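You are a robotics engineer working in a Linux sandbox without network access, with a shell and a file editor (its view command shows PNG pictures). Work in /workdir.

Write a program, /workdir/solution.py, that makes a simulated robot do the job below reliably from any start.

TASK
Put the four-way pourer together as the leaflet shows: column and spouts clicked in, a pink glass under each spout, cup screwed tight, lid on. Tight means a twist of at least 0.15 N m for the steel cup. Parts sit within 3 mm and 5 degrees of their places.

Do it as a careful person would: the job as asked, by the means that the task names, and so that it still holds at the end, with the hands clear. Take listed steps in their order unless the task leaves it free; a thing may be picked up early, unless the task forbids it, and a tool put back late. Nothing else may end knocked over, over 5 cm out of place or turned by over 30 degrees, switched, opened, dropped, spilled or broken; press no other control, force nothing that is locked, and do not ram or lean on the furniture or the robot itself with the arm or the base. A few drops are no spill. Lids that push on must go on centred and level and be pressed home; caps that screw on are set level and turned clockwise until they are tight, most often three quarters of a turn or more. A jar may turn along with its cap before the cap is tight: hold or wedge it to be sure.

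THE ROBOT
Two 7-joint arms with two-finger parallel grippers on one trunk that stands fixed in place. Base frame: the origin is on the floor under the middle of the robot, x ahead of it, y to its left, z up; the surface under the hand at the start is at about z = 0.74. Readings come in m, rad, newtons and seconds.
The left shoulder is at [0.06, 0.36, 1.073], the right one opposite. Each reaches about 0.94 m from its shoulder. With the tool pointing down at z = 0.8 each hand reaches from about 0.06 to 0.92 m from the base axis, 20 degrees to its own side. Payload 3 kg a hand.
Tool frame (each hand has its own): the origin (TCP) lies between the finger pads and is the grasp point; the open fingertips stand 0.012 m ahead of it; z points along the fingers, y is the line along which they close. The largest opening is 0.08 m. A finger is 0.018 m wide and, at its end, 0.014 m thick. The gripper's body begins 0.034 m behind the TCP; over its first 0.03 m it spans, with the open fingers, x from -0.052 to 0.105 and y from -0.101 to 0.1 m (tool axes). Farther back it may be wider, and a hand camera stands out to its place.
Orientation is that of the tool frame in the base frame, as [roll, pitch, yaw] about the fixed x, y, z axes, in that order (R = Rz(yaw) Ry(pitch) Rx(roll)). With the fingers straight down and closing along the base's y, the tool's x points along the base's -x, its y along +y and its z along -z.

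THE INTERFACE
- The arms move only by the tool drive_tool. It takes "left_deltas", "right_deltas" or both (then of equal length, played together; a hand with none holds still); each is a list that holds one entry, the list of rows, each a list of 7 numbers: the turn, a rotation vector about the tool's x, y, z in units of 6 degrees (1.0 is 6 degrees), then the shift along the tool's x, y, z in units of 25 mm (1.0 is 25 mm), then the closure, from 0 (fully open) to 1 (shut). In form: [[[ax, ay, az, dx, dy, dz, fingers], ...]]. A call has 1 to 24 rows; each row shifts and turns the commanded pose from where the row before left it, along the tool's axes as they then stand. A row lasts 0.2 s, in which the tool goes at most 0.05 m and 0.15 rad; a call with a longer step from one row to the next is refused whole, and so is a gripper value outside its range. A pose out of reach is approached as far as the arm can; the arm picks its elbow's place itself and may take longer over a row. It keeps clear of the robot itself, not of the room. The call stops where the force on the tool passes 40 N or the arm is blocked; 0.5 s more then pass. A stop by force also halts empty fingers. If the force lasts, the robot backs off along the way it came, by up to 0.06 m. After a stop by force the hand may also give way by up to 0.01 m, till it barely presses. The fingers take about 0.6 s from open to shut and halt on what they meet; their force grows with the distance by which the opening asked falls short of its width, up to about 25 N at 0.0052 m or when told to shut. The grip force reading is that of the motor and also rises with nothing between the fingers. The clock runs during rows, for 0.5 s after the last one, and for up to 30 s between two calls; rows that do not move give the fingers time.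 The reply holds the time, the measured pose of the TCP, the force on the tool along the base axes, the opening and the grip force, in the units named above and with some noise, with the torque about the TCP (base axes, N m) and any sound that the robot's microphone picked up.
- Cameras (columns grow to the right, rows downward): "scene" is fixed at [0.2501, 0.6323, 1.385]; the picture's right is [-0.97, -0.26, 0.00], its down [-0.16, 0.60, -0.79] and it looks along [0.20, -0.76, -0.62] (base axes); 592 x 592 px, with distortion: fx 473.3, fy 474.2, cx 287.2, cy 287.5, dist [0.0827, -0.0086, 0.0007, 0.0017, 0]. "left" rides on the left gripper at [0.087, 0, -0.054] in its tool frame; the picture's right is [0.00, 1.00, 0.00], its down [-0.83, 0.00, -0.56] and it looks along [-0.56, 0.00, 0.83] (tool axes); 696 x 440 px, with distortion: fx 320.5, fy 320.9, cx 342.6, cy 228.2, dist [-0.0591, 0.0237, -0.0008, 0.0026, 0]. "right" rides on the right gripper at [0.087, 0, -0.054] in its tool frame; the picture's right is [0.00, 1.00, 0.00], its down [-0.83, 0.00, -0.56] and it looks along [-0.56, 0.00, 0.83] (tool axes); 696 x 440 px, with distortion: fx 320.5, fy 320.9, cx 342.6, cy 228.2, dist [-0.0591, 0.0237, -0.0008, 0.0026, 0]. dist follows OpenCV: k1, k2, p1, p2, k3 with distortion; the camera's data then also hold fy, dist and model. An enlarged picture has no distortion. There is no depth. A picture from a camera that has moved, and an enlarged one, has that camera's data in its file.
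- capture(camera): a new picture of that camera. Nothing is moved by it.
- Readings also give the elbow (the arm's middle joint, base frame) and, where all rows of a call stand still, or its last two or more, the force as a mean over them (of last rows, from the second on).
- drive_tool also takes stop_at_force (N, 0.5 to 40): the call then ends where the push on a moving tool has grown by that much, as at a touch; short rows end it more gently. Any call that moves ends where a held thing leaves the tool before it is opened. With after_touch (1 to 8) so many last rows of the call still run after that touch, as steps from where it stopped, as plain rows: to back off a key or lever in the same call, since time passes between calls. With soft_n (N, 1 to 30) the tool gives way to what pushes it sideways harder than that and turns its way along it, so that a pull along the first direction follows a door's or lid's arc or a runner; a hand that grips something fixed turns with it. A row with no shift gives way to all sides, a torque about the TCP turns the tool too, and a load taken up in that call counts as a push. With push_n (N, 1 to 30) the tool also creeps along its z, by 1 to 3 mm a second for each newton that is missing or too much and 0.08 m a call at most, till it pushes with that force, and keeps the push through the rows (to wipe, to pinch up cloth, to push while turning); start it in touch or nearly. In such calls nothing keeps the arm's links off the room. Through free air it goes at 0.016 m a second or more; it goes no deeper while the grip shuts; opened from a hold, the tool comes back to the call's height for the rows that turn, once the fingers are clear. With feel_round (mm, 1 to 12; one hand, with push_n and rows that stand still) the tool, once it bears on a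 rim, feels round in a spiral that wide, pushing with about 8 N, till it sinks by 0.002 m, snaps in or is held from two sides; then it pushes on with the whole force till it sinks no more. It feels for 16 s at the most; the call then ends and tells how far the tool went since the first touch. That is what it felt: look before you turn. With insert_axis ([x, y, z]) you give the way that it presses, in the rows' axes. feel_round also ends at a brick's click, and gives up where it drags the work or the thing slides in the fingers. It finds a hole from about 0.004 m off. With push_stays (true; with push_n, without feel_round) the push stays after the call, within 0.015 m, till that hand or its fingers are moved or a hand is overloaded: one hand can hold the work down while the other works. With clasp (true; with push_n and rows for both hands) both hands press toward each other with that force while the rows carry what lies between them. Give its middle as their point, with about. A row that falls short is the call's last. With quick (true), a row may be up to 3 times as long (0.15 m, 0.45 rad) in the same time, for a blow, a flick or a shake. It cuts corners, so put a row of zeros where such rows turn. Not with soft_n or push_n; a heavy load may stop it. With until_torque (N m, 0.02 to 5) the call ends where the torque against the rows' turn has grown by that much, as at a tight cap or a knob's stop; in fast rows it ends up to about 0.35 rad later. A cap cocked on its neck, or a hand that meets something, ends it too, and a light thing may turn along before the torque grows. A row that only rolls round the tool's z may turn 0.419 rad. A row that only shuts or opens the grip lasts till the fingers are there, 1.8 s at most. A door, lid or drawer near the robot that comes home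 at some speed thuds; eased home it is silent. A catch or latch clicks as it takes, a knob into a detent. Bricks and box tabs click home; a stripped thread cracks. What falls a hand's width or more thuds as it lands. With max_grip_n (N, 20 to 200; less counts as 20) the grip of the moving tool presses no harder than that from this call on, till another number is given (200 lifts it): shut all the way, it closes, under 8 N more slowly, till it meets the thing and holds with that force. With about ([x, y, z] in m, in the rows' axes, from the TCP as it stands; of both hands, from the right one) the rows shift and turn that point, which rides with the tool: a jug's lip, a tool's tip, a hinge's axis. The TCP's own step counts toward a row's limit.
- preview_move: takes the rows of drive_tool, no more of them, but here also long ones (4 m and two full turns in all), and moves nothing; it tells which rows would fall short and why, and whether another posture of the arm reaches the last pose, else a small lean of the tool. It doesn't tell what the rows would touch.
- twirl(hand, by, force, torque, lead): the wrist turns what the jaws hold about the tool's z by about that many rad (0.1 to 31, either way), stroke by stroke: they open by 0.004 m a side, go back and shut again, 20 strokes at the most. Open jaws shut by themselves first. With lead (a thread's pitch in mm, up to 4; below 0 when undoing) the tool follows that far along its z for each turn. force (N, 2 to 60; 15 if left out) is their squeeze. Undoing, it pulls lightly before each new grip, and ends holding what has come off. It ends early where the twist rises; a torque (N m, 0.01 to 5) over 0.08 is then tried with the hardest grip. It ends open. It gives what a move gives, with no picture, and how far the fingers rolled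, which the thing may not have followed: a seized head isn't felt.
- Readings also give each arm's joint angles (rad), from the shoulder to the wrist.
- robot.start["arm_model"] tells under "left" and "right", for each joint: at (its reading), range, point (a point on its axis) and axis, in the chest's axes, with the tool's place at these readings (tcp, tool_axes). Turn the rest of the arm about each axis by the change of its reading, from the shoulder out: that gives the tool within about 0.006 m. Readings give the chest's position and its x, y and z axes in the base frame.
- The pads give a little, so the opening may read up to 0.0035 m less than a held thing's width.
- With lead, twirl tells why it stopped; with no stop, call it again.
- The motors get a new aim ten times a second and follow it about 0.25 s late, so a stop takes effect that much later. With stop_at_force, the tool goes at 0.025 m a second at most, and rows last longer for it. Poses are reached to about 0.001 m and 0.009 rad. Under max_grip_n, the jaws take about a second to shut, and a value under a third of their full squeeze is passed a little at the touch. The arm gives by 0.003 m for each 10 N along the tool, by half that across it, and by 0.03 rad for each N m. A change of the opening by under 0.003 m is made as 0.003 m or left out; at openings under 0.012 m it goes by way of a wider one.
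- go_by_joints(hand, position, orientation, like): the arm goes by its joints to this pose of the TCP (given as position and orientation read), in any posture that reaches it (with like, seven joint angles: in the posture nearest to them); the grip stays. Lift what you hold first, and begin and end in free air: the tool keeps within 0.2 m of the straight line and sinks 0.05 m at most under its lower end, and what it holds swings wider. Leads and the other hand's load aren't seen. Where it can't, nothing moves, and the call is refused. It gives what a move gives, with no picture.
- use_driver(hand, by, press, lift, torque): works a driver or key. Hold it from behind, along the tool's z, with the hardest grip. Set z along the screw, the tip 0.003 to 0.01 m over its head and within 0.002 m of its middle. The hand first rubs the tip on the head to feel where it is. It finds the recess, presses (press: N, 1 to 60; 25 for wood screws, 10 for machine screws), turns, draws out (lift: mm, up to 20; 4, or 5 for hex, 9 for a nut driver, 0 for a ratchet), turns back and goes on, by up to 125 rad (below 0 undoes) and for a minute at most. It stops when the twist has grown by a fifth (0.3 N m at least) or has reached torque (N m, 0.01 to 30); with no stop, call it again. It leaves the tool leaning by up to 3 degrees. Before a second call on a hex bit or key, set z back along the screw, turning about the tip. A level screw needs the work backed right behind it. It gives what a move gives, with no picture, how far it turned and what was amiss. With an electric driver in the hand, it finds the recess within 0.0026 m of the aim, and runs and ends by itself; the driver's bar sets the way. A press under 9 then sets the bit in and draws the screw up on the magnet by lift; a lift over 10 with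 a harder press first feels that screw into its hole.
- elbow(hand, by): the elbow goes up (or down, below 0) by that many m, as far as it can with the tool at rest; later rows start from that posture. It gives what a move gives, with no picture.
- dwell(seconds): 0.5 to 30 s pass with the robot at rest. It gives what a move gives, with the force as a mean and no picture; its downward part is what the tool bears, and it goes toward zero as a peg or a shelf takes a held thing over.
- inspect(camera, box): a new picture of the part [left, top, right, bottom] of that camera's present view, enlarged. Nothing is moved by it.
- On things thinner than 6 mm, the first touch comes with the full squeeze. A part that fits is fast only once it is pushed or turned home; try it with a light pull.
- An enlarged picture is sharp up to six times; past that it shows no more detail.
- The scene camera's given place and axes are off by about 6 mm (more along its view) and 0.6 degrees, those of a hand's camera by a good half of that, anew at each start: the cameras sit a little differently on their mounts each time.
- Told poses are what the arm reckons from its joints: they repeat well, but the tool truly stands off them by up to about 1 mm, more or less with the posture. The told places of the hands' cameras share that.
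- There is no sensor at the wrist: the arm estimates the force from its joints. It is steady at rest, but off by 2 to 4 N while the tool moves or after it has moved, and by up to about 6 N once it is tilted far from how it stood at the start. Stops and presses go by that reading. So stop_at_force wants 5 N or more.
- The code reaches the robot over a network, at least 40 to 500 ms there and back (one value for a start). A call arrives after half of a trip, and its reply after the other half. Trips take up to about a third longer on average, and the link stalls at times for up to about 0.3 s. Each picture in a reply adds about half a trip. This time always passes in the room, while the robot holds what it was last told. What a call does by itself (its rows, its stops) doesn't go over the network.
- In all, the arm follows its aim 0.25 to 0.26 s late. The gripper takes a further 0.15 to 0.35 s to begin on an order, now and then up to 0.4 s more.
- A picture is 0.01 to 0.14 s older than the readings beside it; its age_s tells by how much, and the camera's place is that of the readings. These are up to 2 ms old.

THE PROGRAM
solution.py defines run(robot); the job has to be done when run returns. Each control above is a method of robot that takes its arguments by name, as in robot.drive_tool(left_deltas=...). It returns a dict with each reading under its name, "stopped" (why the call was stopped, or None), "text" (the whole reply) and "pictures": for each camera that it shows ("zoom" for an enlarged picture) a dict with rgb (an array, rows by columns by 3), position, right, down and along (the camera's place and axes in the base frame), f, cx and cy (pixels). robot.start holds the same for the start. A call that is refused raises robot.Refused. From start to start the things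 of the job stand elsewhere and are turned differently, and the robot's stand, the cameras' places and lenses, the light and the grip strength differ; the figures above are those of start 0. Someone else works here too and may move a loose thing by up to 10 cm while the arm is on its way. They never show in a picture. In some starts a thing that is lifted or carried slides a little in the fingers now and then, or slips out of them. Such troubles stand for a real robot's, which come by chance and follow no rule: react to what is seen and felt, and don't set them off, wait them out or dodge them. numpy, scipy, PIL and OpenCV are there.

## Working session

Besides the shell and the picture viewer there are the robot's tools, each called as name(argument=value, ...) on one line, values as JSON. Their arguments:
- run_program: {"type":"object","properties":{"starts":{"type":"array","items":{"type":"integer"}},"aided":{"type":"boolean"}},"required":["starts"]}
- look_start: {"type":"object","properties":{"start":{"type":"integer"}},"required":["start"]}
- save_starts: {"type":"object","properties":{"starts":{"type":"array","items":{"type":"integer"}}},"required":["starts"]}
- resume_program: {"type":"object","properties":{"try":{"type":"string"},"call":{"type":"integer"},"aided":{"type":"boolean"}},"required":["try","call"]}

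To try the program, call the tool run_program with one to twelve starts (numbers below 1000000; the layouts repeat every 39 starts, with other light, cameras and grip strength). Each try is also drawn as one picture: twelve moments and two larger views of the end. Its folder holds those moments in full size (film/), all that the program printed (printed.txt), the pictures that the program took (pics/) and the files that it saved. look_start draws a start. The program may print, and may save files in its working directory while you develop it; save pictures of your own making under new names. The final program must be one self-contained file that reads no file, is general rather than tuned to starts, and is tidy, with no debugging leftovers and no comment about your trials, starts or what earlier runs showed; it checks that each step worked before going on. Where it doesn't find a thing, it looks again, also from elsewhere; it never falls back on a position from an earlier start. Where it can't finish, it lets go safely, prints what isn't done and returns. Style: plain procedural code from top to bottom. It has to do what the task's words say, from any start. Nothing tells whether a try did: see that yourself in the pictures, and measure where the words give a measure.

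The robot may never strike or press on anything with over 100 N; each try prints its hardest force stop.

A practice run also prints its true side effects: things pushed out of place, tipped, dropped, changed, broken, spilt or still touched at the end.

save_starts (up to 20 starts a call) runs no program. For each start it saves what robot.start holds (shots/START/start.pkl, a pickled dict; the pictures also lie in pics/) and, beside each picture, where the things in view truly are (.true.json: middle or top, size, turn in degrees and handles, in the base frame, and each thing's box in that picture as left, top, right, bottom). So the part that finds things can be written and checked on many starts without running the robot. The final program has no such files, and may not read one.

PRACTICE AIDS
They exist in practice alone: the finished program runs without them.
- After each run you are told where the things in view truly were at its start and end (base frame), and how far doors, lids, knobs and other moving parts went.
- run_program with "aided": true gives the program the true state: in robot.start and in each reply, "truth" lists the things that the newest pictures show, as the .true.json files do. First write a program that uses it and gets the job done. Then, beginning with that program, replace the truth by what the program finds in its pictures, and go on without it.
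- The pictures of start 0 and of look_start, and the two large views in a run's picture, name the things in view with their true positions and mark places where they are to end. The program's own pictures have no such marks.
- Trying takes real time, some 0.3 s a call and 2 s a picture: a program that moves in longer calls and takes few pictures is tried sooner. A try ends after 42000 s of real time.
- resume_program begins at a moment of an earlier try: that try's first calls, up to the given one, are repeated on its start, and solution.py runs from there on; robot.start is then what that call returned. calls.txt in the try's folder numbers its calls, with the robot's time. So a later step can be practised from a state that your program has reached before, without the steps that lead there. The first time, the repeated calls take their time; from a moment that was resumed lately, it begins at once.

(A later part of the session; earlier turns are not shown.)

View /workdir/runs/043_start212/film.png

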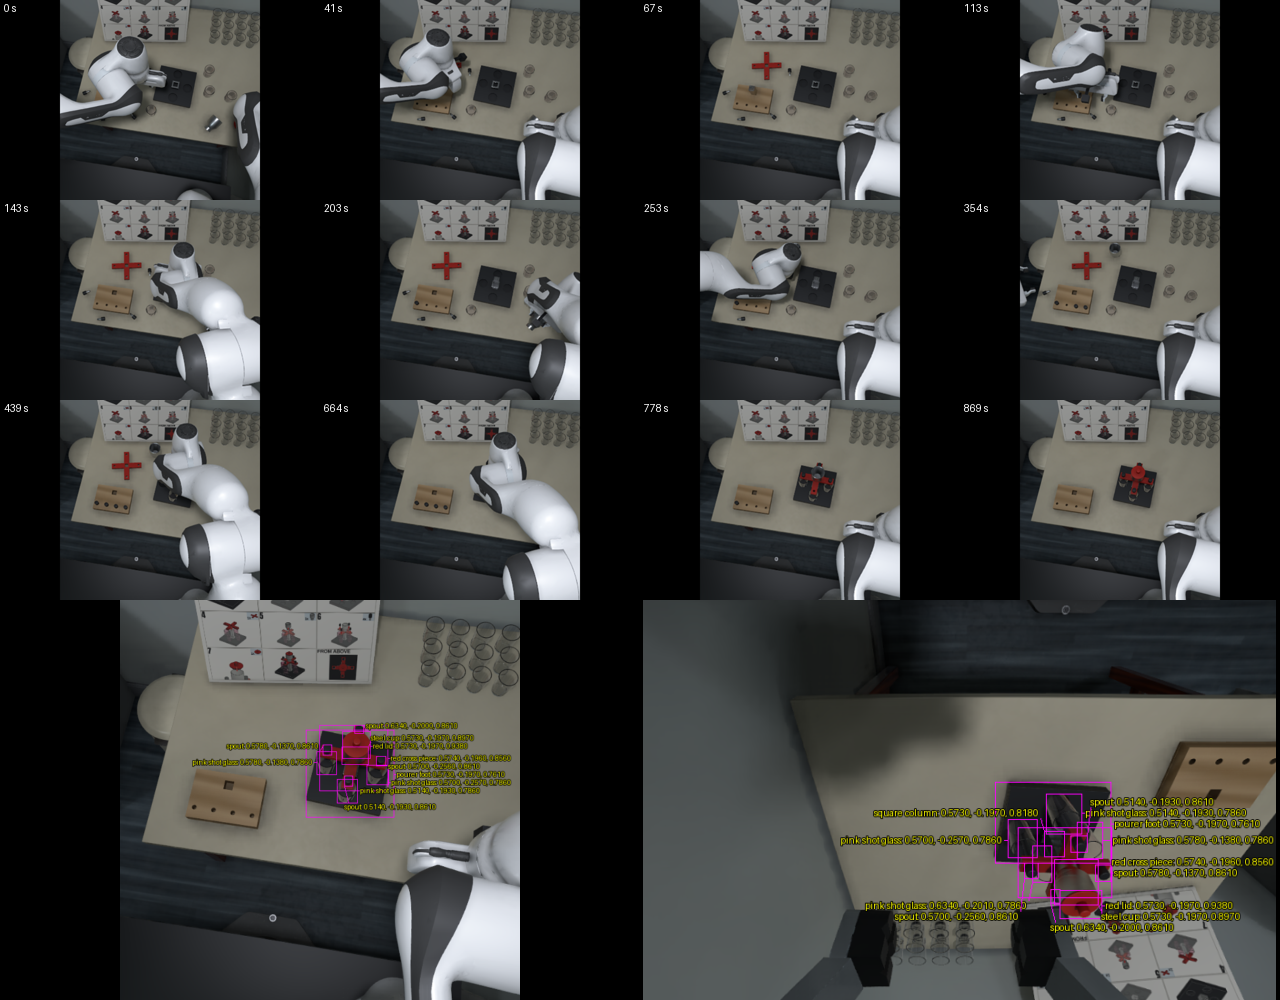

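```bash
cd /workdir && sed -n 1180,1642p solution.py
```

```text
    """The share of a thing's edges that far views show where it is thought to be."""
    _, share = fit(form_of(thing), thing["pose"], views, leeway((0, 0, 0), (1, 1, 1)), 3 * MM,
                   screens_of(obstacles(job, thing)), 0.7 * MM)
    return share


def find_loose(job, views, kind, tilt, step, top):
    """Add the missing things of a kind that rest at a tilt on a top. Standing glasses that aren't pink are spares."""
    things, rim = obstacles(job), points_of(top)
    margin = 10 * MM if top["kind"] == "table" else SHAPES[kind]["radius"]
    low = np.r_[rim.min(axis=0)[:2] - margin, apply(top["pose"], SHAPES[top["kind"]]["solids"][0]["high"])[2]]
    masks = [thing for thing in things if thing is not top or top["kind"] == "table"]
    masks = masks if tilt or kind in BULK else of_kind(things, "leaflet")
    chart = make_chart(views, low, rim.max(axis=0) + margin, 2 * MM, masks, pink=kind == "glass")
    found = search(chart, kind, tilt, np.arange(0, 360 if tilt else 90, step), 7 * WANTED[kind], things)
    if (kind, tilt) == ("glass", 0):
        found = [glass for glass in found if glass["score"] > 0.75]
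        pink = pinkness(views, found, things)
        for i in np.argsort(-pink):
            if pink[i] > PINK and missing(job, kind):
                job["things"].append(found[i])
            elif top["kind"] == "table":
                job["things"].append(dict(found[i], kind="spare"))
        return
    for thing in found[:missing(job, kind) + 2]:
        likely = thing["score"] > 0.5 and (kind != "glass" or pinkness(views, [thing], things)[0] > PINK)
        propped = job["troubles"] and is_lying(thing["pose"]) and meets(points_of(thing), things)
        check = examine_propped if propped else examine
        if likely and missing(job, kind) and check(job, thing) and not overlaps(thing, obstacles(job)):
            job["things"].append(thing)


def find_foot(job):
    """Look for the foot round where it was, and set the pourer there."""
    foot, reach = the(job, "foot"), np.array([0.24, 0.24, 0])
    middle = foot["pose"][:3, 3]
    views = sum((go_and_look(job, middle + wander(job) + [0, y, 0], 0.42) for y in (-0.07, 0.07)), [])
    chart = make_chart(views, middle - reach, middle + reach, 2 * MM, of_kind(job["things"], "leaflet"))
    found = search(chart, "foot", 0, heading_of(foot["pose"][:, 0]) + np.arange(-44, 46, 2), 3, [])
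    if not found or found[0]["score"] < 0.6:
        raise RuntimeError("the foot is not to be seen")
    move_pourer(job, found[0]["pose"] @ inv(foot["pose"]))
    job["foot_known"] = True


def stays(job, thing, views):
    """Whether far views, or else a close look, show a part where it is thought to be."""
    if thing["hand"] or thing["home"] == "foot" and thing["kind"] in FASTENED or glimpse(job, thing, views) > SEEN:
        return True
    before = thing["pose"]
    return examine(job, thing) and not (thing["home"] and differ(before, thing["pose"]))


def take_stock(job):
    """Look the table over, check the known parts, and find the missing ones."""
    table, _, foot, rack = job["things"][:4]
    views = sum((go_and_look(job, apply(table["pose"], np.r_[spot, 0]) + wander(job), 0.37) for spot in TOUR), [])
    if glimpse(job, foot, views) < HINTED:
        find_foot(job)
    job["things"] = [thing for thing in job["things"] if thing["kind"] not in WANTED or stays(job, thing, views)]
    if missing(job, "glass"):
        job["things"] = [thing for thing in job["things"] if thing["kind"] != "spare"]
    for kind in WANTED:
        for place in rack_places(job, kind) + seats_for(job, kind):
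            thing = new_thing(kind, place["pose"], place["home"])
            if place["home"] == "foot" and kind in FASTENED:
                thing = new_thing(kind, shift(z=FASTENED[kind] * MM) @ place["pose"])
            if missing(job, kind) and glimpse(job, thing, views) > HINTED and examine(job, thing):
                job["things"].append(thing)
    for top in [table] + of_kind(obstacles(job), "cross") + [foot, rack]:
        for kind, tilt, step in RESTS:
            if missing(job, kind):
                find_loose(job, views, kind, tilt, step, top)
    lacking = [kind for kind in WANTED if missing(job, kind)]
    if lacking:
        raise RuntimeError("not found: " + ", ".join(lacking))


# ---------------------------------------------------------------- planning the carries

LYING_TILT = {"column": 90, "glass": 86, "cup": 73, "spout": 91}
# An upside-down part can't be turned over in one grip: it is let go at such a tilt, and tips on from there.
TIPPING_TILTS = {"cup": [90], "spout": [112], "lid": [80, 142]}
HOVER = 60 * MM  # the hand comes to a part, and leaves it, from so far above
SPREAD = 12 * MM  # and with the fingers so much wider than the part
CARRY_COST = 3


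def grip_spots(kind, lean):
    """Where to hold a part with the tool leaning so far from its top: x, z and the width there (mm), and a cost."""
    slant, aside = abs(lean), 7.5 * np.sign(lean) * (20 < abs(lean) < 160)
    if slant > 105:
        return {"glass": [(0, 35 - slant / 8, 40, 0)],
                "cup": [(0, 6, 36, 0)],
                "spout": [(aside, 19.5, 18, 0)],
                "lid": [(0.6 * aside, 7, 58, 0)]}[kind]
    return {"column": [(aside, 80, 24, 0)],
            "glass": [(0, 54 - slant / 8, 44.5, 0)],
            "cross": [(x, 15.5 + slant / 20, 26, cost) for x, cost in ((28, 0), (-28, 0.5), (44, 2)) if slant <= 30],
            "cup": [(0, np.interp(slant, [0, 45, 60, 105], [43, 55, 56, 47]), 56, 0)],
            "spout": [(aside, 35.5 if slant <= 60 else 28, 18, 0)],
            "lid": [(0, 25.5 + slant / 20, 15.5, 0)] if slant <= 45 else []}[kind]


def grips_for(thing):
    """The ways to hold a part: the tool's pose in the part's frame, the width between the fingers, and a cost."""
    slants = [0, 10, 20, 30, 45, 60, 75, 90, 105] + ([120, 135, 160, 180] if tilt_of(thing["pose"]) > 120 else [])
    return [{"tool": shift(x * MM, 0, z * MM) @ turn("y", lean) @ DOWN, "width": width * MM, "rough": False,
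             "cost": cost + abs(lean) / 40}
            for lean in np.unique(np.outer([-1, 1], slants)) for x, z, width, cost in grip_spots(thing["kind"], lean)]


def rough_grips(thing):
    """Grips from above that close any way round, to fetch a part that lies in a tight spot."""
    corners = apply(thing["pose"], np.vstack([hull_of(solid) for solid in SHAPES[thing["kind"]]["solids"]]))
    grips, points, core = [], np.linspace(corners[::2], corners[1::2], 12).reshape(-1, 3), core_of(thing)
    skews = {"spout": range(0, 180, 5), "cup": range(-20, 21, 10)}.get(thing["kind"], (0, 90))
    for heading in heading_of(thing["pose"][:, 2]) + np.add.outer((0, 180), skews).ravel():
        for aside, lean in ((0, 0), (-2.5, 0), (2.5, 0), (-5, 0), (5, 0), (0, -20), (0, 20), (0, -35), (0, 35)):
            tool = shift(*core) @ turn("z", heading) @ turn("y", lean) @ shift(aside * MM, 0, 6.7 * MM) @ DOWN
            local = apply(inv(tool), points)
            span = local[np.abs(local[:, 0]) < 13 * MM, 1]
            if len(span) and 10 * MM < np.ptp(span) < FULL_OPENING - 8 * MM:
                grips.append({"tool": inv(thing["pose"]) @ tool @ shift(y=(span.min() + span.max()) / 2),
                              "width": 4 * MM * round(np.ptp(span) / MM / 4), "rough": True,
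                              "cost": 8 + abs(aside) / 2 + abs(lean) / 10})
    return grips


def alike(kind, pose):
    """The poses in which a part looks just the same and has its y level, or nearly so for a thick one that lies."""
    if not is_lying(pose):
        return np.array([pose @ turn("z", angle) for angle in np.arange(0, 360, 22.5 if kind in ROUND else 90)])
    angle = heading_of(pose[2, :2])
    angle = angle if kind in ROUND else 90 * round(angle / 90)
    rolls = (0, -16, 16) if kind in ("cup", "glass") else (0,)
    return np.array([pose @ turn("z", angle + half + roll) for half in (0, 180) for roll in rolls])


def rate_holds(job, hand, thing, places, grips):
    """For each place and grip: the least cost of holding the thing there, and its pose for that."""
    things, form = obstacles(job, thing), SHAPES[thing["kind"]]
    options = [alike(thing["kind"], place["pose"]) for place in places]
    holds = [(i, j, pose) for i, place in enumerate(places) for j, grip in enumerate(grips)
             if 180 - tilt_of(grip["tool"]) <= place["lean"] and not (grip["rough"] and place["home"])
             for pose in options[i] if pose[2] @ grip["tool"][:, 2] < -0.4]
    costs, poses = np.full((len(places), len(grips)), np.inf), np.zeros((len(places), len(grips), 4, 4))
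    for width in {grips[j]["width"] for _, j, _ in holds}:
        some = [hold for hold in holds if grips[hold[1]]["width"] == width]
        tools = np.array([pose @ grips[j]["tool"] for _, j, pose in some])
        middles = np.array([apply(pose, form["middle"]) for _, _, pose in some])
        rated = rate_poses(job, hand, tools, width + SPREAD, things, 0.5 * MM, HOVER) \
            + 3 * out_of_sight(job, hand, shift(z=HOVER / 2) @ tools, middles, things) + 12 * np.abs(tools[:, 2, 1])
        for (i, j, pose), cost in zip(some, rated):
            if cost < costs[i, j]:
                costs[i, j], poses[i, j] = cost, pose
    return costs, poses


def plan_carry(job, thing, grips, goals, stops=()):
    """The first carry of the cheapest way to one of the goals, with new grips at the stops; None if there is none."""
    if not goals:
        return None
    places = [dict(thing, lean=180)] + list(goals) + list(stops)
    if thing["hand"]:
        grips = grips + [{"tool": inv(thing["in_hand"]), "width": thing["width"], "rough": False, "cost": 0}]
    ways, costs, poses = [], [], []
    for hand in HANDS:
        taking, taken = rate_holds(job, hand, thing, places[:1], grips)
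        if thing["hand"]:
            taking[0] = [0 if hand == thing["hand"] and grip is grips[-1] else np.inf for grip in grips]
        useful = np.flatnonzero(np.isfinite(taking[0]) | bool(stops))
        putting, put = rate_holds(job, hand, thing, places[1:], [grips[j] for j in useful])
        ways += [(hand, grips[j]) for j in useful]
        costs.append(np.r_[taking[:, useful], putting] + [(grips[j]["cost"] + CARRY_COST) / 2 for j in useful])
        poses.append(np.r_[taken[:, useful], put])
    costs, poses = np.hstack(costs), np.hstack(poses)
    carries = (costs[:, None] + costs[None]).min(axis=2, initial=np.inf)
    to_go = np.full(len(places), np.inf)
    to_go[1:1 + len(goals)] = 0
    for _ in range(3):
        to_go[1:] = np.minimum(to_go, (carries + to_go).min(axis=1))[1:]
    best = (carries[0] + to_go).argmin()
    if np.isinf(carries[0, best] + to_go[best]):
        return None
    way = (costs[0] + costs[best]).argmin()
    return {"cost": carries[0, best] + to_go[best], "thing": thing, "hand": ways[way][0], "grip": ways[way][1],
            "from": poses[0, way], "to": dict(places[best], pose=poses[best, way])}


def best_grips(job, thing, grips):
    """Of the grips, the few by which either hand takes a thing most easily."""
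    best = []
    for hand in HANDS:
        costs = rate_holds(job, hand, thing, [dict(thing, lean=180)], grips)[0][0] + [grip["cost"] for grip in grips]
        best += [grips[j] for j in np.argsort(costs)[:3] if np.isfinite(costs[j])]
    return best


def plan_move(job, thing):
    """The next carry that gets a part to its seat, if that is due, or else stands it ready."""
    kind, grips = thing["kind"], grips_for(thing)
    if kind in TIPPING_TILTS and tilt_of(thing["origin"] if thing["hand"] else thing["pose"]) > 125:
        plans = (plan_carry(job, thing, grips, table_places(job, thing, tilt)) for tilt in TIPPING_TILTS[kind])
        return next(filter(None, plans), None)
    ready = rack_places(job, kind, thing) or table_places(job, thing, 0)
    goals = seats_for(job, kind, thing) or ready
    plan = plan_carry(job, thing, grips, goals)
    if plan and plan["cost"] < (16 if kind == "spout" else 10):
        return plan
    if is_lying(thing["pose"]) and not thing["hand"]:
        grips += best_grips(job, thing, rough_grips(thing))
    lying = table_places(job, thing, LYING_TILT[kind]) if kind in LYING_TILT else []
    return plan_carry(job, thing, grips, goals, lying if goals is ready else lying + ready)


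def plan_aside(job, thing):
    """A carry that takes a part to the rack or, resting as it did, to a roomy spot elsewhere."""
    pose = thing["origin"] if thing["hand"] else thing["pose"]
    places = rack_places(job, thing["kind"], thing) if thing["hand"] else []
    if tilt_of(pose) > 20 or thing["kind"] not in RACKED:
        on_table = table_places(job, thing, round(tilt_of(pose)))
        places += [place for place in on_table if apart(place["pose"], pose) > 0.1]
    return plan_carry(job, thing, grips_for(thing), places)


def choose_carry(job):
    """What to carry next.

    Lying parts are stood up early, while the pourer is low enough to reach them; only a part that is due and stands
    beside a fallen one of its kind goes before them. A held part that has balked twice is put down to be gripped
    anew. If no part that is due can be carried, one that is in the way is cleared off.
    """
    due, held = still_to_do(job)[0], held_by(job, *HANDS)
    loose = [thing for thing in job["things"] if thing["kind"] in WANTED and thing["home"] != "foot"]
    lying = [thing for thing in loose if tilt_of(thing["pose"]) > 20 and due != "column"]
    lying.sort(key=lambda thing: apart(thing["pose"], the(job, "foot")["pose"]))
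    beside = [thing for thing in of_kind(loose, due) if tilt_of(thing["pose"]) <= 20
              and any(norm(middle_of(thing) - middle_of(fallen)) < 0.1 for fallen in of_kind(lying, due))]
    for thing in held or beside + lying + of_kind(loose, due):
        plan = held and thing["balks"] > 1 and plan_aside(job, thing) or plan_move(job, thing)
        if not plan and (held or tilt_of(thing["pose"]) > 20):
            plan = plan_aside(job, thing)
        if plan:
            return plan
    for thing in [thing for thing in loose if not held and not thing["home"]]:
        without = dict(job, things=obstacles(job, thing))
        if any(plan_move(without, other) for other in of_kind(loose, due) if other is not thing):
            plan = plan_aside(job, thing)
            if plan:
                return plan
    if held:
        raise RuntimeError("there is no way to put the %s down" % held[0]["kind"])
    lose(job, of_kind(loose, due)[0], "can't be taken where it seems to be")


# ---------------------------------------------------------------- handling the parts

LOOK_HEIGHT = 41 * MM
# A part that gets this near (mm) to the bottom of its place has found the way in.
ENTERED = {"column": 10, "glass": 4.5, "cross": 5, "cup": 8, "spout": 8, "lid": 4.5}
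PUSHES = {"column": (14, 22, 30, 30, 34), "spout": (14, 22, 30, 30, 34), "lid": (22, 30)}  # N, tried in turn
HARDEST_PUSH = 30  # N, the most that the robot pushes with by itself
GIVE = 0.3 * MM  # of the arm, for each N
TIGHT = 0.3  # N m
PITCH = 1.25  # mm
HALF_THREAD = 12  # rad


def balk(thing, why, patience=0):
    """Count a step that has to be planned anew. More of them than the patience bears are a trouble."""
    thing["balks"] += 1
    if thing["balks"] > patience:
        raise RuntimeError("the %s %s" % (thing["kind"], why))


def pick_up(job, plan):
    """Go over a part, make sure that it is still there, grip it and lift it."""
    thing, hand, grip = plan["thing"], plan["hand"], plan["grip"]
    thing.update(pose=plan["from"], home=None)
    call_up(job, hand)
    set_fingers(job, hand, FULL_OPENING)
    travel(job, hand, shift(z=HOVER) @ thing["pose"] @ grip["tool"])
    if not examine(job, thing, hand):
        lose(job, thing, "isn't where it was")
    if differ(thing["pose"], plan["from"]):
        balk(thing, "looks different from each side", 2)
        return
    target = thing["pose"] @ grip["tool"]
    set_fingers(job, hand, grip["width"] + SPREAD)
    align(job, hand, shift(z=HOVER) @ target)
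    if drive(job, hand, target, touch=12) and differ(job["aim"][hand], target):
        lose(job, thing, "has something in the hand's way")
    slack = grip["width"] - 6 * MM if grip["rough"] else 4 * MM
    if abs(set_fingers(job, hand, 0) + MM - grip["width"]) > slack:
        lose(job, thing, "wasn't between the fingers")
    in_hand = inv(tool_pose(job, hand)) @ thing["pose"]
    centred = shift(y=inv(grip["tool"])[1, 3] - in_hand[1, 3]) @ in_hand
    thing.update(hand=hand, in_hand=centred, width=grip["width"], origin=thing["pose"], balks=0)
    drive(job, hand, shift(z=50 * MM) @ job["aim"][hand], stride=12 * MM)


def find_in_hand(job, thing, views):
    """Correct where a thing sits in the fingers, in which it may have slid down, and tell whether it was seen."""
    tool, in_hand = tool_pose(job, thing["hand"]), thing["in_hand"]
    views = [dict(view, screens=view["screens"][:1]) for view in views]
    eye = job["mount"][thing["hand"]][:3, 3] - apply(in_hand, SHAPES[thing["kind"]]["middle"])
    facing, lever = tool @ turn("y", -np.degrees(np.arctan2(eye[2], eye[0]))), tool[:3, :3] @ in_hand[:3, 3]
    narrow = leeway((0.3, 1, 0), (0, 0.3, 1), facing, lever)
    wide = leeway((0.3, 3, 0), (2, 0.3, 10), turn("z", heading_of(tool[:, 1]) - 90), lever)
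    for sunk, enough in ((0, GLIMPSED), (25 * MM, SEEN)):
        pose, share = refit(job, dict(thing, pose=shift(z=-sunk) @ thing["pose"]), views, narrow, wide)
        if share > enough:
            thing.update(pose=pose, in_hand=inv(tool) @ pose)
            return True
    return False


def press(job, hand, force, **options):
    """Push straight down for a while, then ease off. Force beyond the robot's own pushes comes from the arm's give."""
    down = -tool_pose(job, hand)[2, :3]
    play(job, hand, np.zeros((14, 6)), push_n=min(force, HARDEST_PUSH), insert_axis=down.tolist(), **options)
    if force > HARDEST_PUSH and not job["snapped"]:
        play(job, hand, [np.r_[0, 0, 0, down * (force - HARDEST_PUSH) * GIVE / ROW_SHIFT]])
    align(job, hand, tool_pose(job, hand))


def screw_tight(job, cup):
    """Turn the held cup down its thread till it is tight. If it jams early, undo it again and return False."""
    hand, rolled = cup["hand"], 0.0
    for _ in range(5):
        reply = take_reading(job, hand, job["robot"].twirl(hand=hand, by=20, force=15, torque=TIGHT, lead=PITCH))
        rolled += reply["fingers rolled"]
        if "torque asked for" in (reply["stopped"] or ""):
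            if rolled < HALF_THREAD:
                take_reading(job, hand, job["robot"].twirl(hand=hand, by=-rolled - 1, force=15, lead=-PITCH))
            return rolled >= HALF_THREAD
    job["troubles"] = MOST_TROUBLES
    lose(job, cup, "doesn't get tight")


def seat(job, thing, goal, place):
    """Lower a held part into its place, feeling for it if need be, fasten it, and tell whether that worked."""
    hand, kind = thing["hand"], thing["kind"]
    entered = goal[2, 3] + ENTERED[kind] * MM
    job["snapped"] = False
    drive(job, hand, shift(z=-10 * MM) @ goal @ inv(thing["in_hand"]), stride=2 * MM, touch=7)
    if not place["home"]:
        return True
    if thing["pose"][2, 3] > (goal[2, 3] + 2 * MM if place["home"] == "rack" else entered) and not job["snapped"]:
        press(job, hand, 8, feel_round=4)
    if thing["pose"][2, 3] > entered + 2 * MM * (kind == "lid") and not job["snapped"]:
        return False
    if place["home"] != "foot" or kind not in FASTENED:
        return True
    if kind == "cup":
        return screw_tight(job, thing)
    for force in PUSHES[kind]:
        if not job["snapped"]:
            press(job, hand, force, soft_n=2)
    return job["snapped"] or kind == "lid" and thing["pose"][2, 3] < goal[2, 3] + 2 * MM


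def put_down(job, thing, place):
    """Bring a held part over its place, line the two up by eye, seat it, let go and see that it stays."""
    hand, base, spot = thing["hand"], place["base"], inv(place["base"]["pose"]) @ place["pose"]
    in_hand = thing["in_hand"]
    over = shift(z=LOOK_HEIGHT) @ place["pose"] @ inv(in_hand)
    if base["kind"] == "column":  # From right above, the cross hides the column.
        beside = np.array([over @ shift(y=y * MM) for y in (45, -45)])
        over = beside[rate_poses(job, hand, beside, thing["width"], obstacles(job), MM).argmin()]
    call_up(job, hand)
    travel(job, hand, over)
    focus = np.r_[around(points_of(thing), 5 * MM), around(place["pose"][:3, 3], 25 * MM)]
    views = [look(job, hand), look(job, hand, focus)]
    height = place["entry"] + 4 * MM if find_in_hand(job, thing, views) else LOOK_HEIGHT
    if differ(in_hand, thing["in_hand"]):
        balk(thing, "keeps sliding in the fingers", 3)
        return
    goal = sight(job, base, views) @ spot if place["home"] else place["pose"]
    align(job, hand, shift(z=height) @ goal @ inv(thing["in_hand"]))
    if not seat(job, thing, goal, place):
        balk(thing, "doesn't go into its place")
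    thing.update(hand=None, pose=goal, home=place["home"], balks=0)
    set_fingers(job, hand, thing["width"] + SPREAD)
    drive(job, hand, shift(z=HOVER) @ job["aim"][hand], stride=20 * MM)
    if place["home"] == "foot" and thing["kind"] in ("column", "spout", "cup"):  # Their click or twist is proof enough.
        return
    if not examine(job, thing, hand, GLIMPSED) or place["home"] and apart(thing["pose"], goal) > 5 * MM:
        lose(job, thing, "didn't stay where it was put")
    if place["home"] and thing["kind"] != "cross":
        thing["pose"] = base["pose"] @ spot


# ---------------------------------------------------------------- the job

def back_off(job):
    """After a trouble: empty fingers open, and both hands rise clear, as far as their joints allow."""
    job["upset"] = False
    rises = np.linspace(0, HOVER, 5)
    for hand in HANDS:
        if not held_by(job, hand):
            set_fingers(job, hand, job["reading"][hand + "_width"] + SPREAD)
        tool = tool_pose(job, hand)
        if tool[2, 3] < TABLE_TOP + 0.24:
            _, spare = solve_rises(job, hand, tool, joints_of(job, hand), rises)
            rise = rises[spare >= min(spare[0] / 2, 0.03)].max(initial=0)
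            play(job, hand, 2 * [np.r_[0, 0, 0, tool[2, :3] * rise / 2 / ROW_SHIFT]], stop_at_force=15)


def retire(job):
    """Put back what is still held, and draw both hands away."""
    for _ in range(3):
        try:
            back_off(job)
            for thing in held_by(job, *HANDS):
                place = {"pose": thing["origin"], "base": the(job, "table"), "entry": 20 * MM, "home": None}
                put_down(job, thing, place)
            if not held_by(job, *HANDS):
                for hand in sorted(HANDS, key=lambda hand: -apart(job["aim"][hand], WAITING[hand])):
                    travel(job, hand, WAITING[hand])
                return
        except (RuntimeError, job["robot"].Refused) as trouble:
            print("Trouble:", trouble)


def new_job(robot):
    job = {"robot": robot, "reading": robot.start, "closure": dict.fromkeys(HANDS, 0.0), "snapped": False,
           "mount": dict.fromkeys(HANDS, CAMERA_MOUNT),
           "optics": {hand: make_view(robot.start["pictures"][hand], None) for hand in HANDS},
           "things": [], "surveyed": False, "foot_known": True,
           "troubles": 0, "upset": False, "bound_for": np.eye(4), "ill_tried": []}
    job["aim"] = {hand: tool_pose(job, hand) for hand in HANDS}
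    job["pedestals"] = pedestal_balls(job)
    job["waiting"] = {hand: solve_arm(job, hand, WAITING[hand][None])[0] for hand in HANDS}
    return job


def run(robot):
    job = new_job(robot)
    for _ in range(MOST_CARRIES):
        if not still_to_do(job) or job["troubles"] > MOST_TROUBLES:
            break
        try:
            if job["upset"]:
                back_off(job)
            if not job["surveyed"]:
                survey(job)
            if not job["foot_known"]:
                find_foot(job)
            if any(missing(job, kind) for kind in WANTED):
                take_stock(job)
            plan = choose_carry(job)
            if not plan["thing"]["hand"]:
                pick_up(job, plan)
            if plan["thing"]["hand"]:
                put_down(job, plan["thing"], plan["to"])
        except (RuntimeError, robot.Refused) as trouble:
            print("Trouble:", trouble)
            job["ill_tried"].append(job["bound_for"])
            job.update(troubles=job["troubles"] + 1, upset=True)
    retire(job)
    print("Not done, still to be fitted: " + ", ".join(still_to_do(job)) if still_to_do(job) else "The pourer is done.")
```

```bash
cd /workdir/runs/043_start212 && ls; python - <<'E'
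rows=[l.split() for l in open('calls.txt')]
prev=0
out=[]
for r in rows:
    t=float(r[1]); out.append("%s:%s(%.1f)"%(r[0],{'go_by_joints':'J','drive_tool':'D','capture':'c','inspect':'i','twirl':'TW'}.get(r[3],r[3]),t-prev)+(' '+' '.join(r[4:]) if len(r)>4 else '')); prev=t
print(' '.join(out[55:125])); print(); print(' '.join(out[335:]))
E
cat /workdir/dev/probe_resume.py
```

```text
calls.txt
film
film.png
pics
printed.txt
solution.py
56:J(2.3) 57:i(0.1) 58:J(2.4) 59:i(0.1) 60:J(3.1) 61:i(0.1) 62:J(2.8) 63:i(0.1) 64:J(4.6) 65:J(3.2) 66:D(1.0) 67:i(0.1) 68:D(1.5) 69:J(0.8) 70:D(3.0) 71:D(1.4) 72:D(1.6) 73:D(1.1) 74:J(2.2) 75:D(1.0) 76:c(0.1) 77:i(0.2) 78:J(1.6) 79:D(3.2) 80:D(3.4) 81:J(0.9) 82:D(3.4) 83:J(0.8) 84:D(1.0) 85:D(1.5) 86:D(1.9) 87:D(1.1) 88:J(5.1) 89:D(1.4) 90:i(0.1) 91:D(2.4) 92:J(0.9) 93:D(3.0) 94:D(1.2) 95:D(1.6) 96:D(1.1) 97:J(4.8) 98:D(1.2) 99:c(0.1) 100:i(0.2) 101:J(1.3) 102:D(3.5) 103:D(1.2) 104:D(1.2) 105:i(0.1) 106:D(1.9) 107:J(2.8) 108:D(1.6) 109:i(0.1) 110:D(2.2) 111:J(0.8) 112:D(3.0) 113:D(1.7) 114:D(1.6) 115:D(1.6) 116:J(3.9) 117:D(1.5) 118:c(0.1) 119:i(0.2) 120:J(1.3) 121:D(2.4) 122:D(1.2) 123:D(1.8) 124:i(0.1) 125:D(3.5)

336:D(1.6) 337:J(2.2) 338:D(1.0) 339:c(0.1) 340:i(0.2) 341:J(1.4) 342:D(1.9) 343:TW(66.0) 344:TW(47.3) 345:D(1.3) 346:D(1.4) 347:D(1.3) 348:D(1.0) 349:J(1.4) 350:D(1.6) 351:i(0.1) 352:D(1.5) 353:J(0.8) 354:D(3.0) 355:D(1.2) 356:D(1.6) 357:D(1.1) 358:J(1.2) 359:D(1.2) 360:c(0.1) 361:i(0.2) 362:J(1.2) 363:D(3.3) 364:D(3.4) 365:J(0.8) 366:D(3.4) 367:J(0.8) 368:D(1.2) 369:D(1.4) 370:D(1.7) 371:D(1.0) 372:J(1.4) 373:D(1.6) 374:i(0.2) 375:D(1.3) 376:J(0.8) 377:D(3.0) 378:D(1.2) 379:D(1.6) 380:D(1.1) 381:J(2.2) 382:D(2.4) 383:c(0.1) 384:i(0.2) 385:J(1.3) 386:D(3.4) 387:D(3.4) 388:J(0.8) 389:D(3.4) 390:J(1.1) 391:D(1.0) 392:D(1.4)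 393:D(1.6) 394:D(1.0) 395:J(2.1) 396:D(2.5) 397:i(0.1) 398:D(1.5) 399:J(0.8) 400:D(3.0) 401:D(1.3) 402:D(1.5) 403:D(1.2) 404:J(2.3) 405:D(1.7) 406:c(0.1) 407:i(0.2) 408:J(1.3) 409:D(3.4) 410:D(3.4) 411:J(0.8) 412:D(3.4) 413:J(0.9) 414:D(1.0) 415:D(1.4) 416:D(1.2) 417:J(2.6) 418:D(1.7) 419:J(2.2) 420:D(1.6) 421:i(0.1) 422:D(1.5) 423:J(0.9) 424:D(3.0) 425:D(1.0) 426:D(1.6) 427:D(1.1) 428:J(3.0) 429:D(1.2) 430:c(0.1) 431:i(0.2) 432:J(1.4) 433:D(3.4) 434:D(3.4) 435:J(0.9) 436:D(3.4) 437:J(0.8) 438:D(1.2) 439:D(1.4) 440:D(1.2) 441:J(3.3) 442:D(1.4) 443:J(2.1) 444:D(1.7) 445:i(0.1) 446:D(1.8) 447:J(0.8) 448:D(3.0) 449:D(1.2) 450:D(1.6) 451:J(2.8) 452:D(1.2) 453:c(0.1) 454:i(0.2) 455:J(2.1) 456:D(2.0) 457:D(14.7) 458:J(0.8) 459:D(3.4) 460:J(0.8) 461:D(3.4) 462:J(0.9) 463:D(1.2) 464:D(1.4) 465:i(0.1) 466:D(1.3) 467:D(1.2) 468:J(2.6)
import pickle
def run(robot):
    s=dict(robot.start)
    print({k:v for k,v in s.items() if k.startswith('right') or k in('stopped','time')})
    pickle.dump(s,open('start.pkl','wb'))
    r=robot.capture(camera='scene'); pickle.dump(r,open('scene.pkl','wb'))
    robot.inspect(camera='scene',box=[392,0,592,200])
    robot.capture(camera='right')
    robot.capture(camera='left')
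    print([(t['name'],t['centre'],t.get('tilt')) for t in r.get('truth',[]) if 'glass' in t['name'] and 'pink' in t['name']])
```

```bash
cd /workdir && cmp solution.py dev/final_043.py && cp -r dev/src dev/src_ok5; cat > solution.py <<'E'
def run(robot):
    print({k: v for k, v in robot.start.items() if k in ("time", "stopped", "heard", "right_position", "right_wrist_force", "right_width")})
    print(robot.start["text"][:500])
E
```

```text
(no output)
```

resume_program(try="043_start212", call=457)

```text
start 212: the program ran to its end; ended at 725 s after 0 calls; force stops 6, the hardest at 198 N; side effects: pourer lid is still touched; picture: runs/044_start212/film.png
truly, at the start (base frame, m): pourer foot middle [0.573, -0.197, 0.761], turned -94.0 degrees; red cross piece middle [0.646, 0.058, 0.746], turned -79.0 degrees; pink shot glass middle [0.43, -0.103, 0.772], turned 132.0 degrees; pink shot glass middle [0.665, -0.345, 0.772], turned 43.0 degrees; pink shot glass middle [0.562, -0.356, 0.772], turned 126.0 degrees; pink shot glass middle [0.553, -0.457, 0.772], turned -71.0 degrees; red lid middle [0.436, -0.517, 0.754], turned -90.0 degrees; square column middle [0.493, 0.086, 0.801], turned -90.0 degrees; spout middle [0.361, 0.125, 0.749], turned -158.0 degrees; spout middle [0.398, -0.019, 0.749], turned 155.0 degrees; spout middle [0.479, 0.223, 0.749], turned -156.0 degrees; spout middle [0.629, -0.062, 0.749], turned 87.0 degrees; steel cup middle [0.414, -0.388, 0.768], turned 144.0 degrees; pourer leaflet middle [0.89, 0.003, 0.873], turned -82.0 degrees
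truly, at the end (base frame, m): pourer foot middle [0.573, -0.197, 0.761], turned -94.0 degrees; red cross piece middle [0.573, -0.197, 0.856], turned 175.0 degrees; pink shot glass middle [0.513, -0.193, 0.786], turned 126.0 degrees; pink shot glass middle [0.57, -0.257, 0.786], turned -96.0 degrees; pink shot glass middle [0.577, -0.137, 0.786], turned -171.0 degrees; pink shot glass middle [0.634, -0.201, 0.786], turned 16.0 degrees; red lid middle [0.572, -0.197, 0.887], turned 0.0 degrees; square column middle [0.573, -0.197, 0.818], turned 176.0 degrees; spout middle [0.428, 0.018, 0.765], turned -171.0 degrees; spout middle [0.427, 0.063, 0.765], turned -150.0 degrees; spout middle [0.428, 0.109, 0.765], turned 81.0 degrees; spout middle [0.514, -0.192, 0.861], turned -9.0 degrees; steel cup middle [0.732, -0.073, 0.775], turned -90.0 degrees; shot glass middle [0.853, -0.354, 0.772], turned 90.0 degrees; pourer leaflet middle [0.89, 0.003, 0.873], turned -82.0 degrees; shot glass middle [0.853, -0.416, 0.772], turned 127.0 degrees
{'stopped': None, 'time': 724.5, 'right_position': [0.5734, -0.1961, 0.899], 'right_wrist_force': [-1.9, -2.9, 6.7], 'right_width': 0.0147}
time: 724.5
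left_position: [0.2598, 0.6201, 1.0004]
left_orientation: [-3.142, -0.004, -2.358]
left_wrist_force: [1.0, -0.2, -0.3]
left_mean force: [0.94, -0.63, -0.15]
left_moment: [0.12, 0.08, -0.01]
left_width: 0.0294
left_gripper_force: 0.0
left_joint angles: [-0.548, -0.646, -0.391, 2.834, -0.288, 0.941, 0.091]
left_elbow: [-0.0672, 0.3189, 1.371]
right_position: [0.5734, -0.1961, 0.899]
right_orientation: [-3.135, -0.009, -2.803]
right_wrist_force: [-1.9, -2.9, 6.7]
right_mean force: [-0.4
```

```bash
cd /workdir && cp dev/final_043.py solution.py && cmp solution.py runs/043_start212/solution.py && echo "restored: identical to the program of run 043"; ls runs/044_start212; wc -l runs/044_start212/calls.txt; python - <<'E'
a=[l.split() for l in open('/workdir/runs/043_start212/calls.txt')]
b=[l.split() for l in open('/workdir/runs/044_start212/calls.txt')]
print(a[456], len(b))
pa=pb=0
for x,y in zip(a,b):
    try: ta,tb=float(x[1]),float(y[1])
    except Exception: print(y); continue
    if abs((ta-pa)-(tb-pb))>0.8: print(x[0],x[3],'orig %.1f (at %.0f)  replay %.1f'%(ta-pa,ta,tb-pb))
    pa,pb=ta,tb
E
```

```text
restored: identical to the program of run 043
calls.txt
film
film.png
printed.txt
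solution.py
457 runs/044_start212/calls.txt
['457', '852.3', 's', 'drive_tool'] 457
270 go_by_joints orig 2.1 (at 443)  replay 1.3
271 drive_tool orig 2.0 (at 445)  replay 1.2
292 drive_tool orig 1.1 (at 472)  replay 2.1
327 go_by_joints orig 3.8 (at 529)  replay 0.5
329 go_by_joints orig 3.6 (at 534)  replay 0.1
337 go_by_joints orig 2.2 (at 547)  replay 0.1
342 drive_tool orig 1.9 (at 551)  replay 3.2
343 twirl orig 66.0 (at 617)  replay 2.0
344 twirl orig 47.3 (at 664)  replay 2.2
349 go_by_joints orig 1.4 (at 671)  replay 0.1
353 go_by_joints orig 0.8 (at 675)  replay 3.2
358 go_by_joints orig 1.2 (at 683)  replay 0.1
363 drive_tool orig 3.3 (at 689)  replay 2.1
372 go_by_joints orig 1.4 (at 704)  replay 0.0
375 drive_tool orig 1.3 (at 707)  replay 5.8
377 drive_tool orig 3.0 (at 711)  replay 1.1
378 drive_tool orig 1.2 (at 712)  replay 5.6
381 go_by_joints orig 2.2 (at 717)  replay 0.1
382 drive_tool orig 2.4 (at 720)  replay 1.5
386 drive_tool orig 3.4 (at 724)  replay 1.2
390 go_by_joints orig 1.1 (at 733)  replay 0.3
391 drive_tool orig 1.0 (at 734)  replay 2.1
395 go_by_joints orig 2.1 (at 740)  replay 0.1
396 drive_tool orig 2.5 (at 743)  replay 1.5
400 drive_tool orig 3.0 (at 748)  replay 1.1
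404 go_by_joints orig 2.3 (at 754)  replay 0.1
409 drive_tool orig 3.4 (at 761)  replay 1.1
413 go_by_joints orig 0.9 (at 770)  replay 0.1
414 drive_tool orig 1.0 (at 771)  replay 2.1
456 drive_tool orig 2.0 (at 838)  replay 3.0
457 drive_tool orig 14.7 (at 852)  replay 19.6
```

View /workdir/runs/044_start212/film.png

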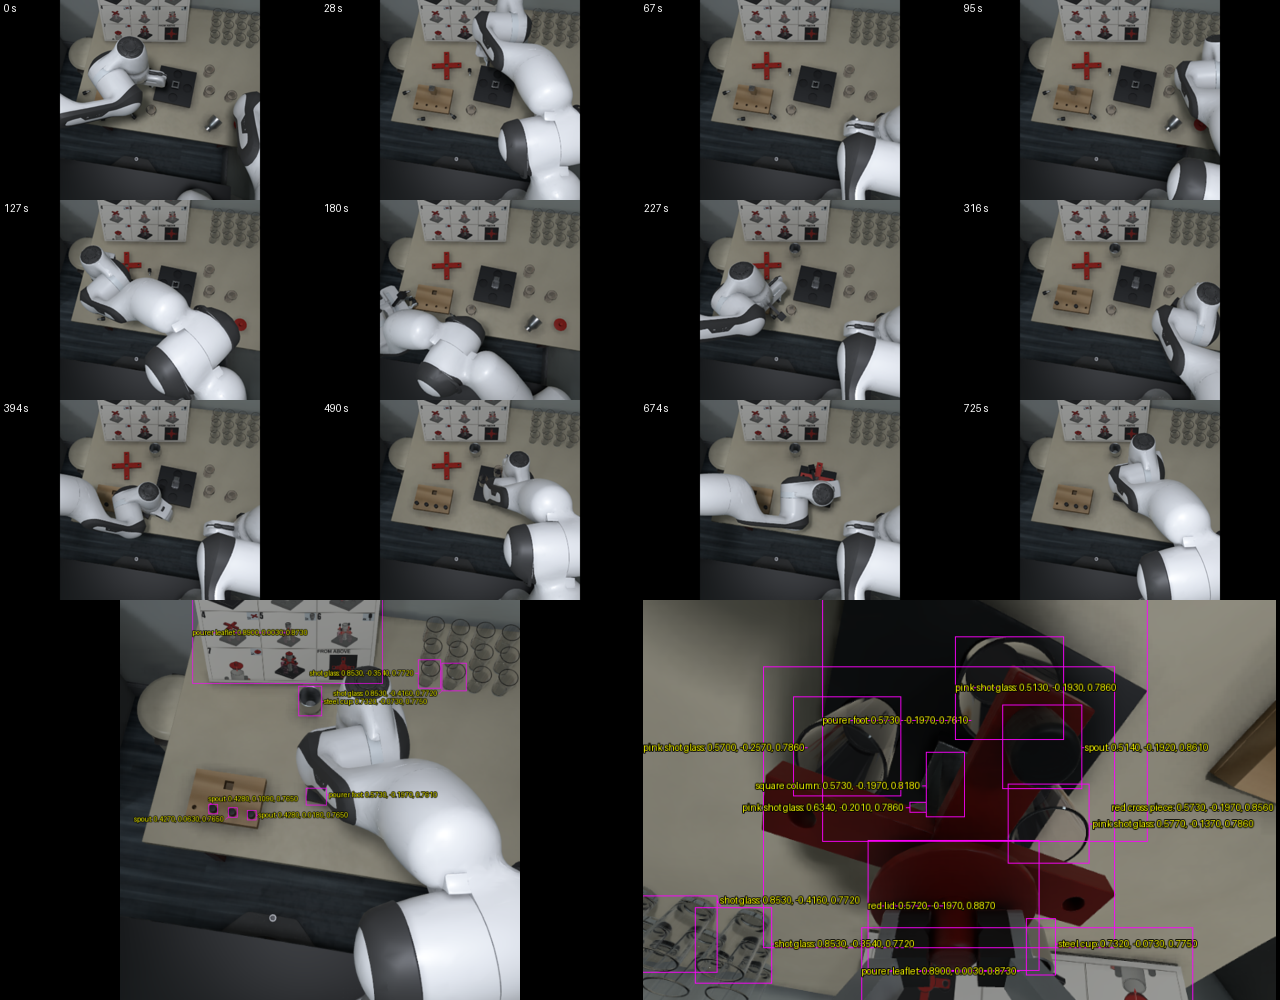

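```bash
cd /workdir && cmp solution.py dev/final_043.py && cat > solution.py <<'E'
def run(robot):
    print({k: v for k, v in robot.start.items() if k in ("time", "stopped", "heard") or k.endswith(("position", "wrist_force", "width", "joint angles"))})
    print(robot.start["text"][-400:])
E
sed -n '266,273p;322,332p' runs/043_start212/calls.txt | paste - <(sed -n '266,273p;322,332p' runs/044_start212/calls.txt)
```

```text
266 437.5 s drive_tool	266 437.9 s drive_tool
267 437.6 s inspect	267 438.0 s inspect
268 439.3 s drive_tool	268 439.6 s drive_tool
269 440.5 s drive_tool	269 440.9 s drive_tool
270 442.6 s go_by_joints	270 442.2 s go_by_joints
271 444.6 s drive_tool	271 443.4 s drive_tool
272 444.7 s inspect	272 443.5 s inspect
273 446.2 s drive_tool	273 444.9 s drive_tool
322 519.0 s go_by_joints	322 517.6 s go_by_joints
323 523.1 s drive_tool	323 521.6 s drive_tool
324 524.3 s drive_tool	324 522.6 s drive_tool
325 525.5 s drive_tool	325 523.8 s drive_tool
326 525.6 s inspect	326 523.9 s inspect
327 529.4 s go_by_joints	327 524.4 s go_by_joints
328 530.6 s drive_tool	328 525.6 s drive_tool
329 534.2 s go_by_joints	329 525.7 s go_by_joints
330 535.4 s drive_tool	330 526.9 s drive_tool
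331 535.5 s inspect	331 527.0 s inspect
332 537.1 s drive_tool	332 528.5 s drive_tool
```

resume_program(try="043_start212", call=327)

```text
start 212: the simulator could not run this start; take another
```

```bash
cd /workdir && cp dev/final_043.py solution.py && cmp solution.py runs/043_start212/solution.py && echo restored
```

```text
restored
```

```bash
cd /workdir && cmp solution.py runs/043_start223/solution.py && python -m py_compile solution.py && echo "solution.py is the tested program"; grep -n -E 'open\(|pickle|truth|imwrite|\.save' solution.py; python - <<'E'
import numpy as np
# true end places of run 043 (mm): foot x,y,yaw | cross x,y,yaw | column x,y,yaw | cup | lid | glasses | spouts
D={212:((573,-197,-94),(574,-196,176),(573,-197,176),(573,-197),(573,-197),[(514,-193),(570,-257),(578,-138),(634,-201)],[(578,-137),(570,-256),(634,-200),(514,-193)]),
213:((555,-146,-90),(555,-147,1),(555,-146,-179),(555,-146),(555,-146),[(555,-87),(495,-147),(556,-206),(615,-145)],[(554,-87),(556,-207),(615,-146),(495,-148)]),
214:((326,-39,-91),(326,-39,180),(326,-39,-91),(326,-39),(326,-39),[(325,-100),(387,-39),(267,-39),(327,23)],[(386,-40),(266,-39),(326,-99),(327,21)]),
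215:((427,-112,-86),(427,-112,94),(427,-112,-176),(427,-112),(427,-111),[(423,-50),(488,-107),(431,-172),(367,-116)],[(487,-108),(367,-116),(431,-172),(423,-52)]),
216:((458,-138,90),(458,-137,0),(458,-138,-180),(458,-138),(458,-137),[(398,-137),(458,-78),(519,-137),(459,-197)],[(398,-138),(459,-197),(458,-77),(518,-137)]),
217:((482,-43,155),(482,-44,-115),(482,-43,-115),(482,-43),(483,-43),[(428,-17),(457,-98),(508,10),(537,-68)],[(508,11),(428,-18),(457,-98),(537,-69)]),
218:((583,-184,-90),(583,-183,-90),(583,-184,-89),(583,-184),(583,-184),[(583,-123),(644,-183),(584,-244),(523,-184)],[(583,-123),(643,-183),(523,-184),(583,-243)]),
219:((685,-111,-85),(684,-112,95),(685,-111,-175),(685,-111),(685,-111),[(689,-171),(624,-117),(680,-52),(745,-106)],[(744,-107),(690,-171),(679,-52),(625,-117)]),
220:((540,-139,-83),(539,-139,-84),(540,-139,-84),(540,-139),(540,-139),[(480,-145),(532,-79),(600,-132),(547,-199)],[(546,-199),(533,-80),(599,-133),(480,-146)]),
221:((666,-59,89),(666,-60,179),(666,-59,179),(666,-59),(666,-59),[(669,1),(606,-58),(666,-119),(727,-61)],[(665,-120),(607,-58),(726,-61),(668,0)]),
222:((634,-33,85),(633,-33,-95),(634,-33,-95),(634,-33),(634,-33),[(639,27),(628,-92),(574,-27),(694,-38)],[(693,-39),(628,-93),(639,26),(574,-28)]),
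223:((621,-205,-176),(621,-205,94),(621,-205,-175),(621,-205),(621,-205),[(680,-201),(625,-264),(560,-210),(616,-145)],[(561,-210),(681,-201),(625,-265),(617,-146)])}
for s,(f,x,c,cup,lid,g,sp) in D.items():
    a=np.radians(f[2]+90*np.arange(4)); seats=np.array(f[:2])+60*np.c_[np.cos(a),np.sin(a)]
    off=lambda P:np.linalg.norm(np.array(P)[:,None]-seats,axis=2).min(axis=0).max()
    print(s,'glass %.1f spout %.1f centre parts %.1f mm, turn %d deg'%(off(g),off(sp),max(np.hypot(p[0]-f[0],p[1]-f[1]) for p in(x,c,cup,lid)),max(abs((p[2]-f[2]+45)%90-45) for p in(x,c))))
E
```

```text
solution.py is the tested program
212 glass 1.2 spout 1.6 centre parts 1.4 mm, turn 0 deg
213 glass 1.0 spout 2.0 centre parts 1.0 mm, turn 1 deg
214 glass 2.0 spout 1.0 centre parts 0.0 mm, turn 1 deg
215 glass 2.2 spout 0.2 centre parts 1.0 mm, turn 0 deg
216 glass 1.4 spout 1.4 centre parts 1.0 mm, turn 0 deg
217 glass 1.5 spout 0.9 centre parts 1.0 mm, turn 0 deg
218 glass 1.4 spout 1.0 centre parts 1.0 mm, turn 1 deg
219 glass 1.5 spout 1.5 centre parts 1.4 mm, turn 0 deg
220 glass 1.4 spout 1.4 centre parts 1.0 mm, turn 1 deg
221 glass 2.0 spout 1.4 centre parts 1.0 mm, turn 0 deg
222 glass 1.1 spout 1.1 centre parts 1.0 mm, turn 0 deg
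223 glass 1.4 spout 0.9 centre parts 0.0 mm, turn 1 deg
```

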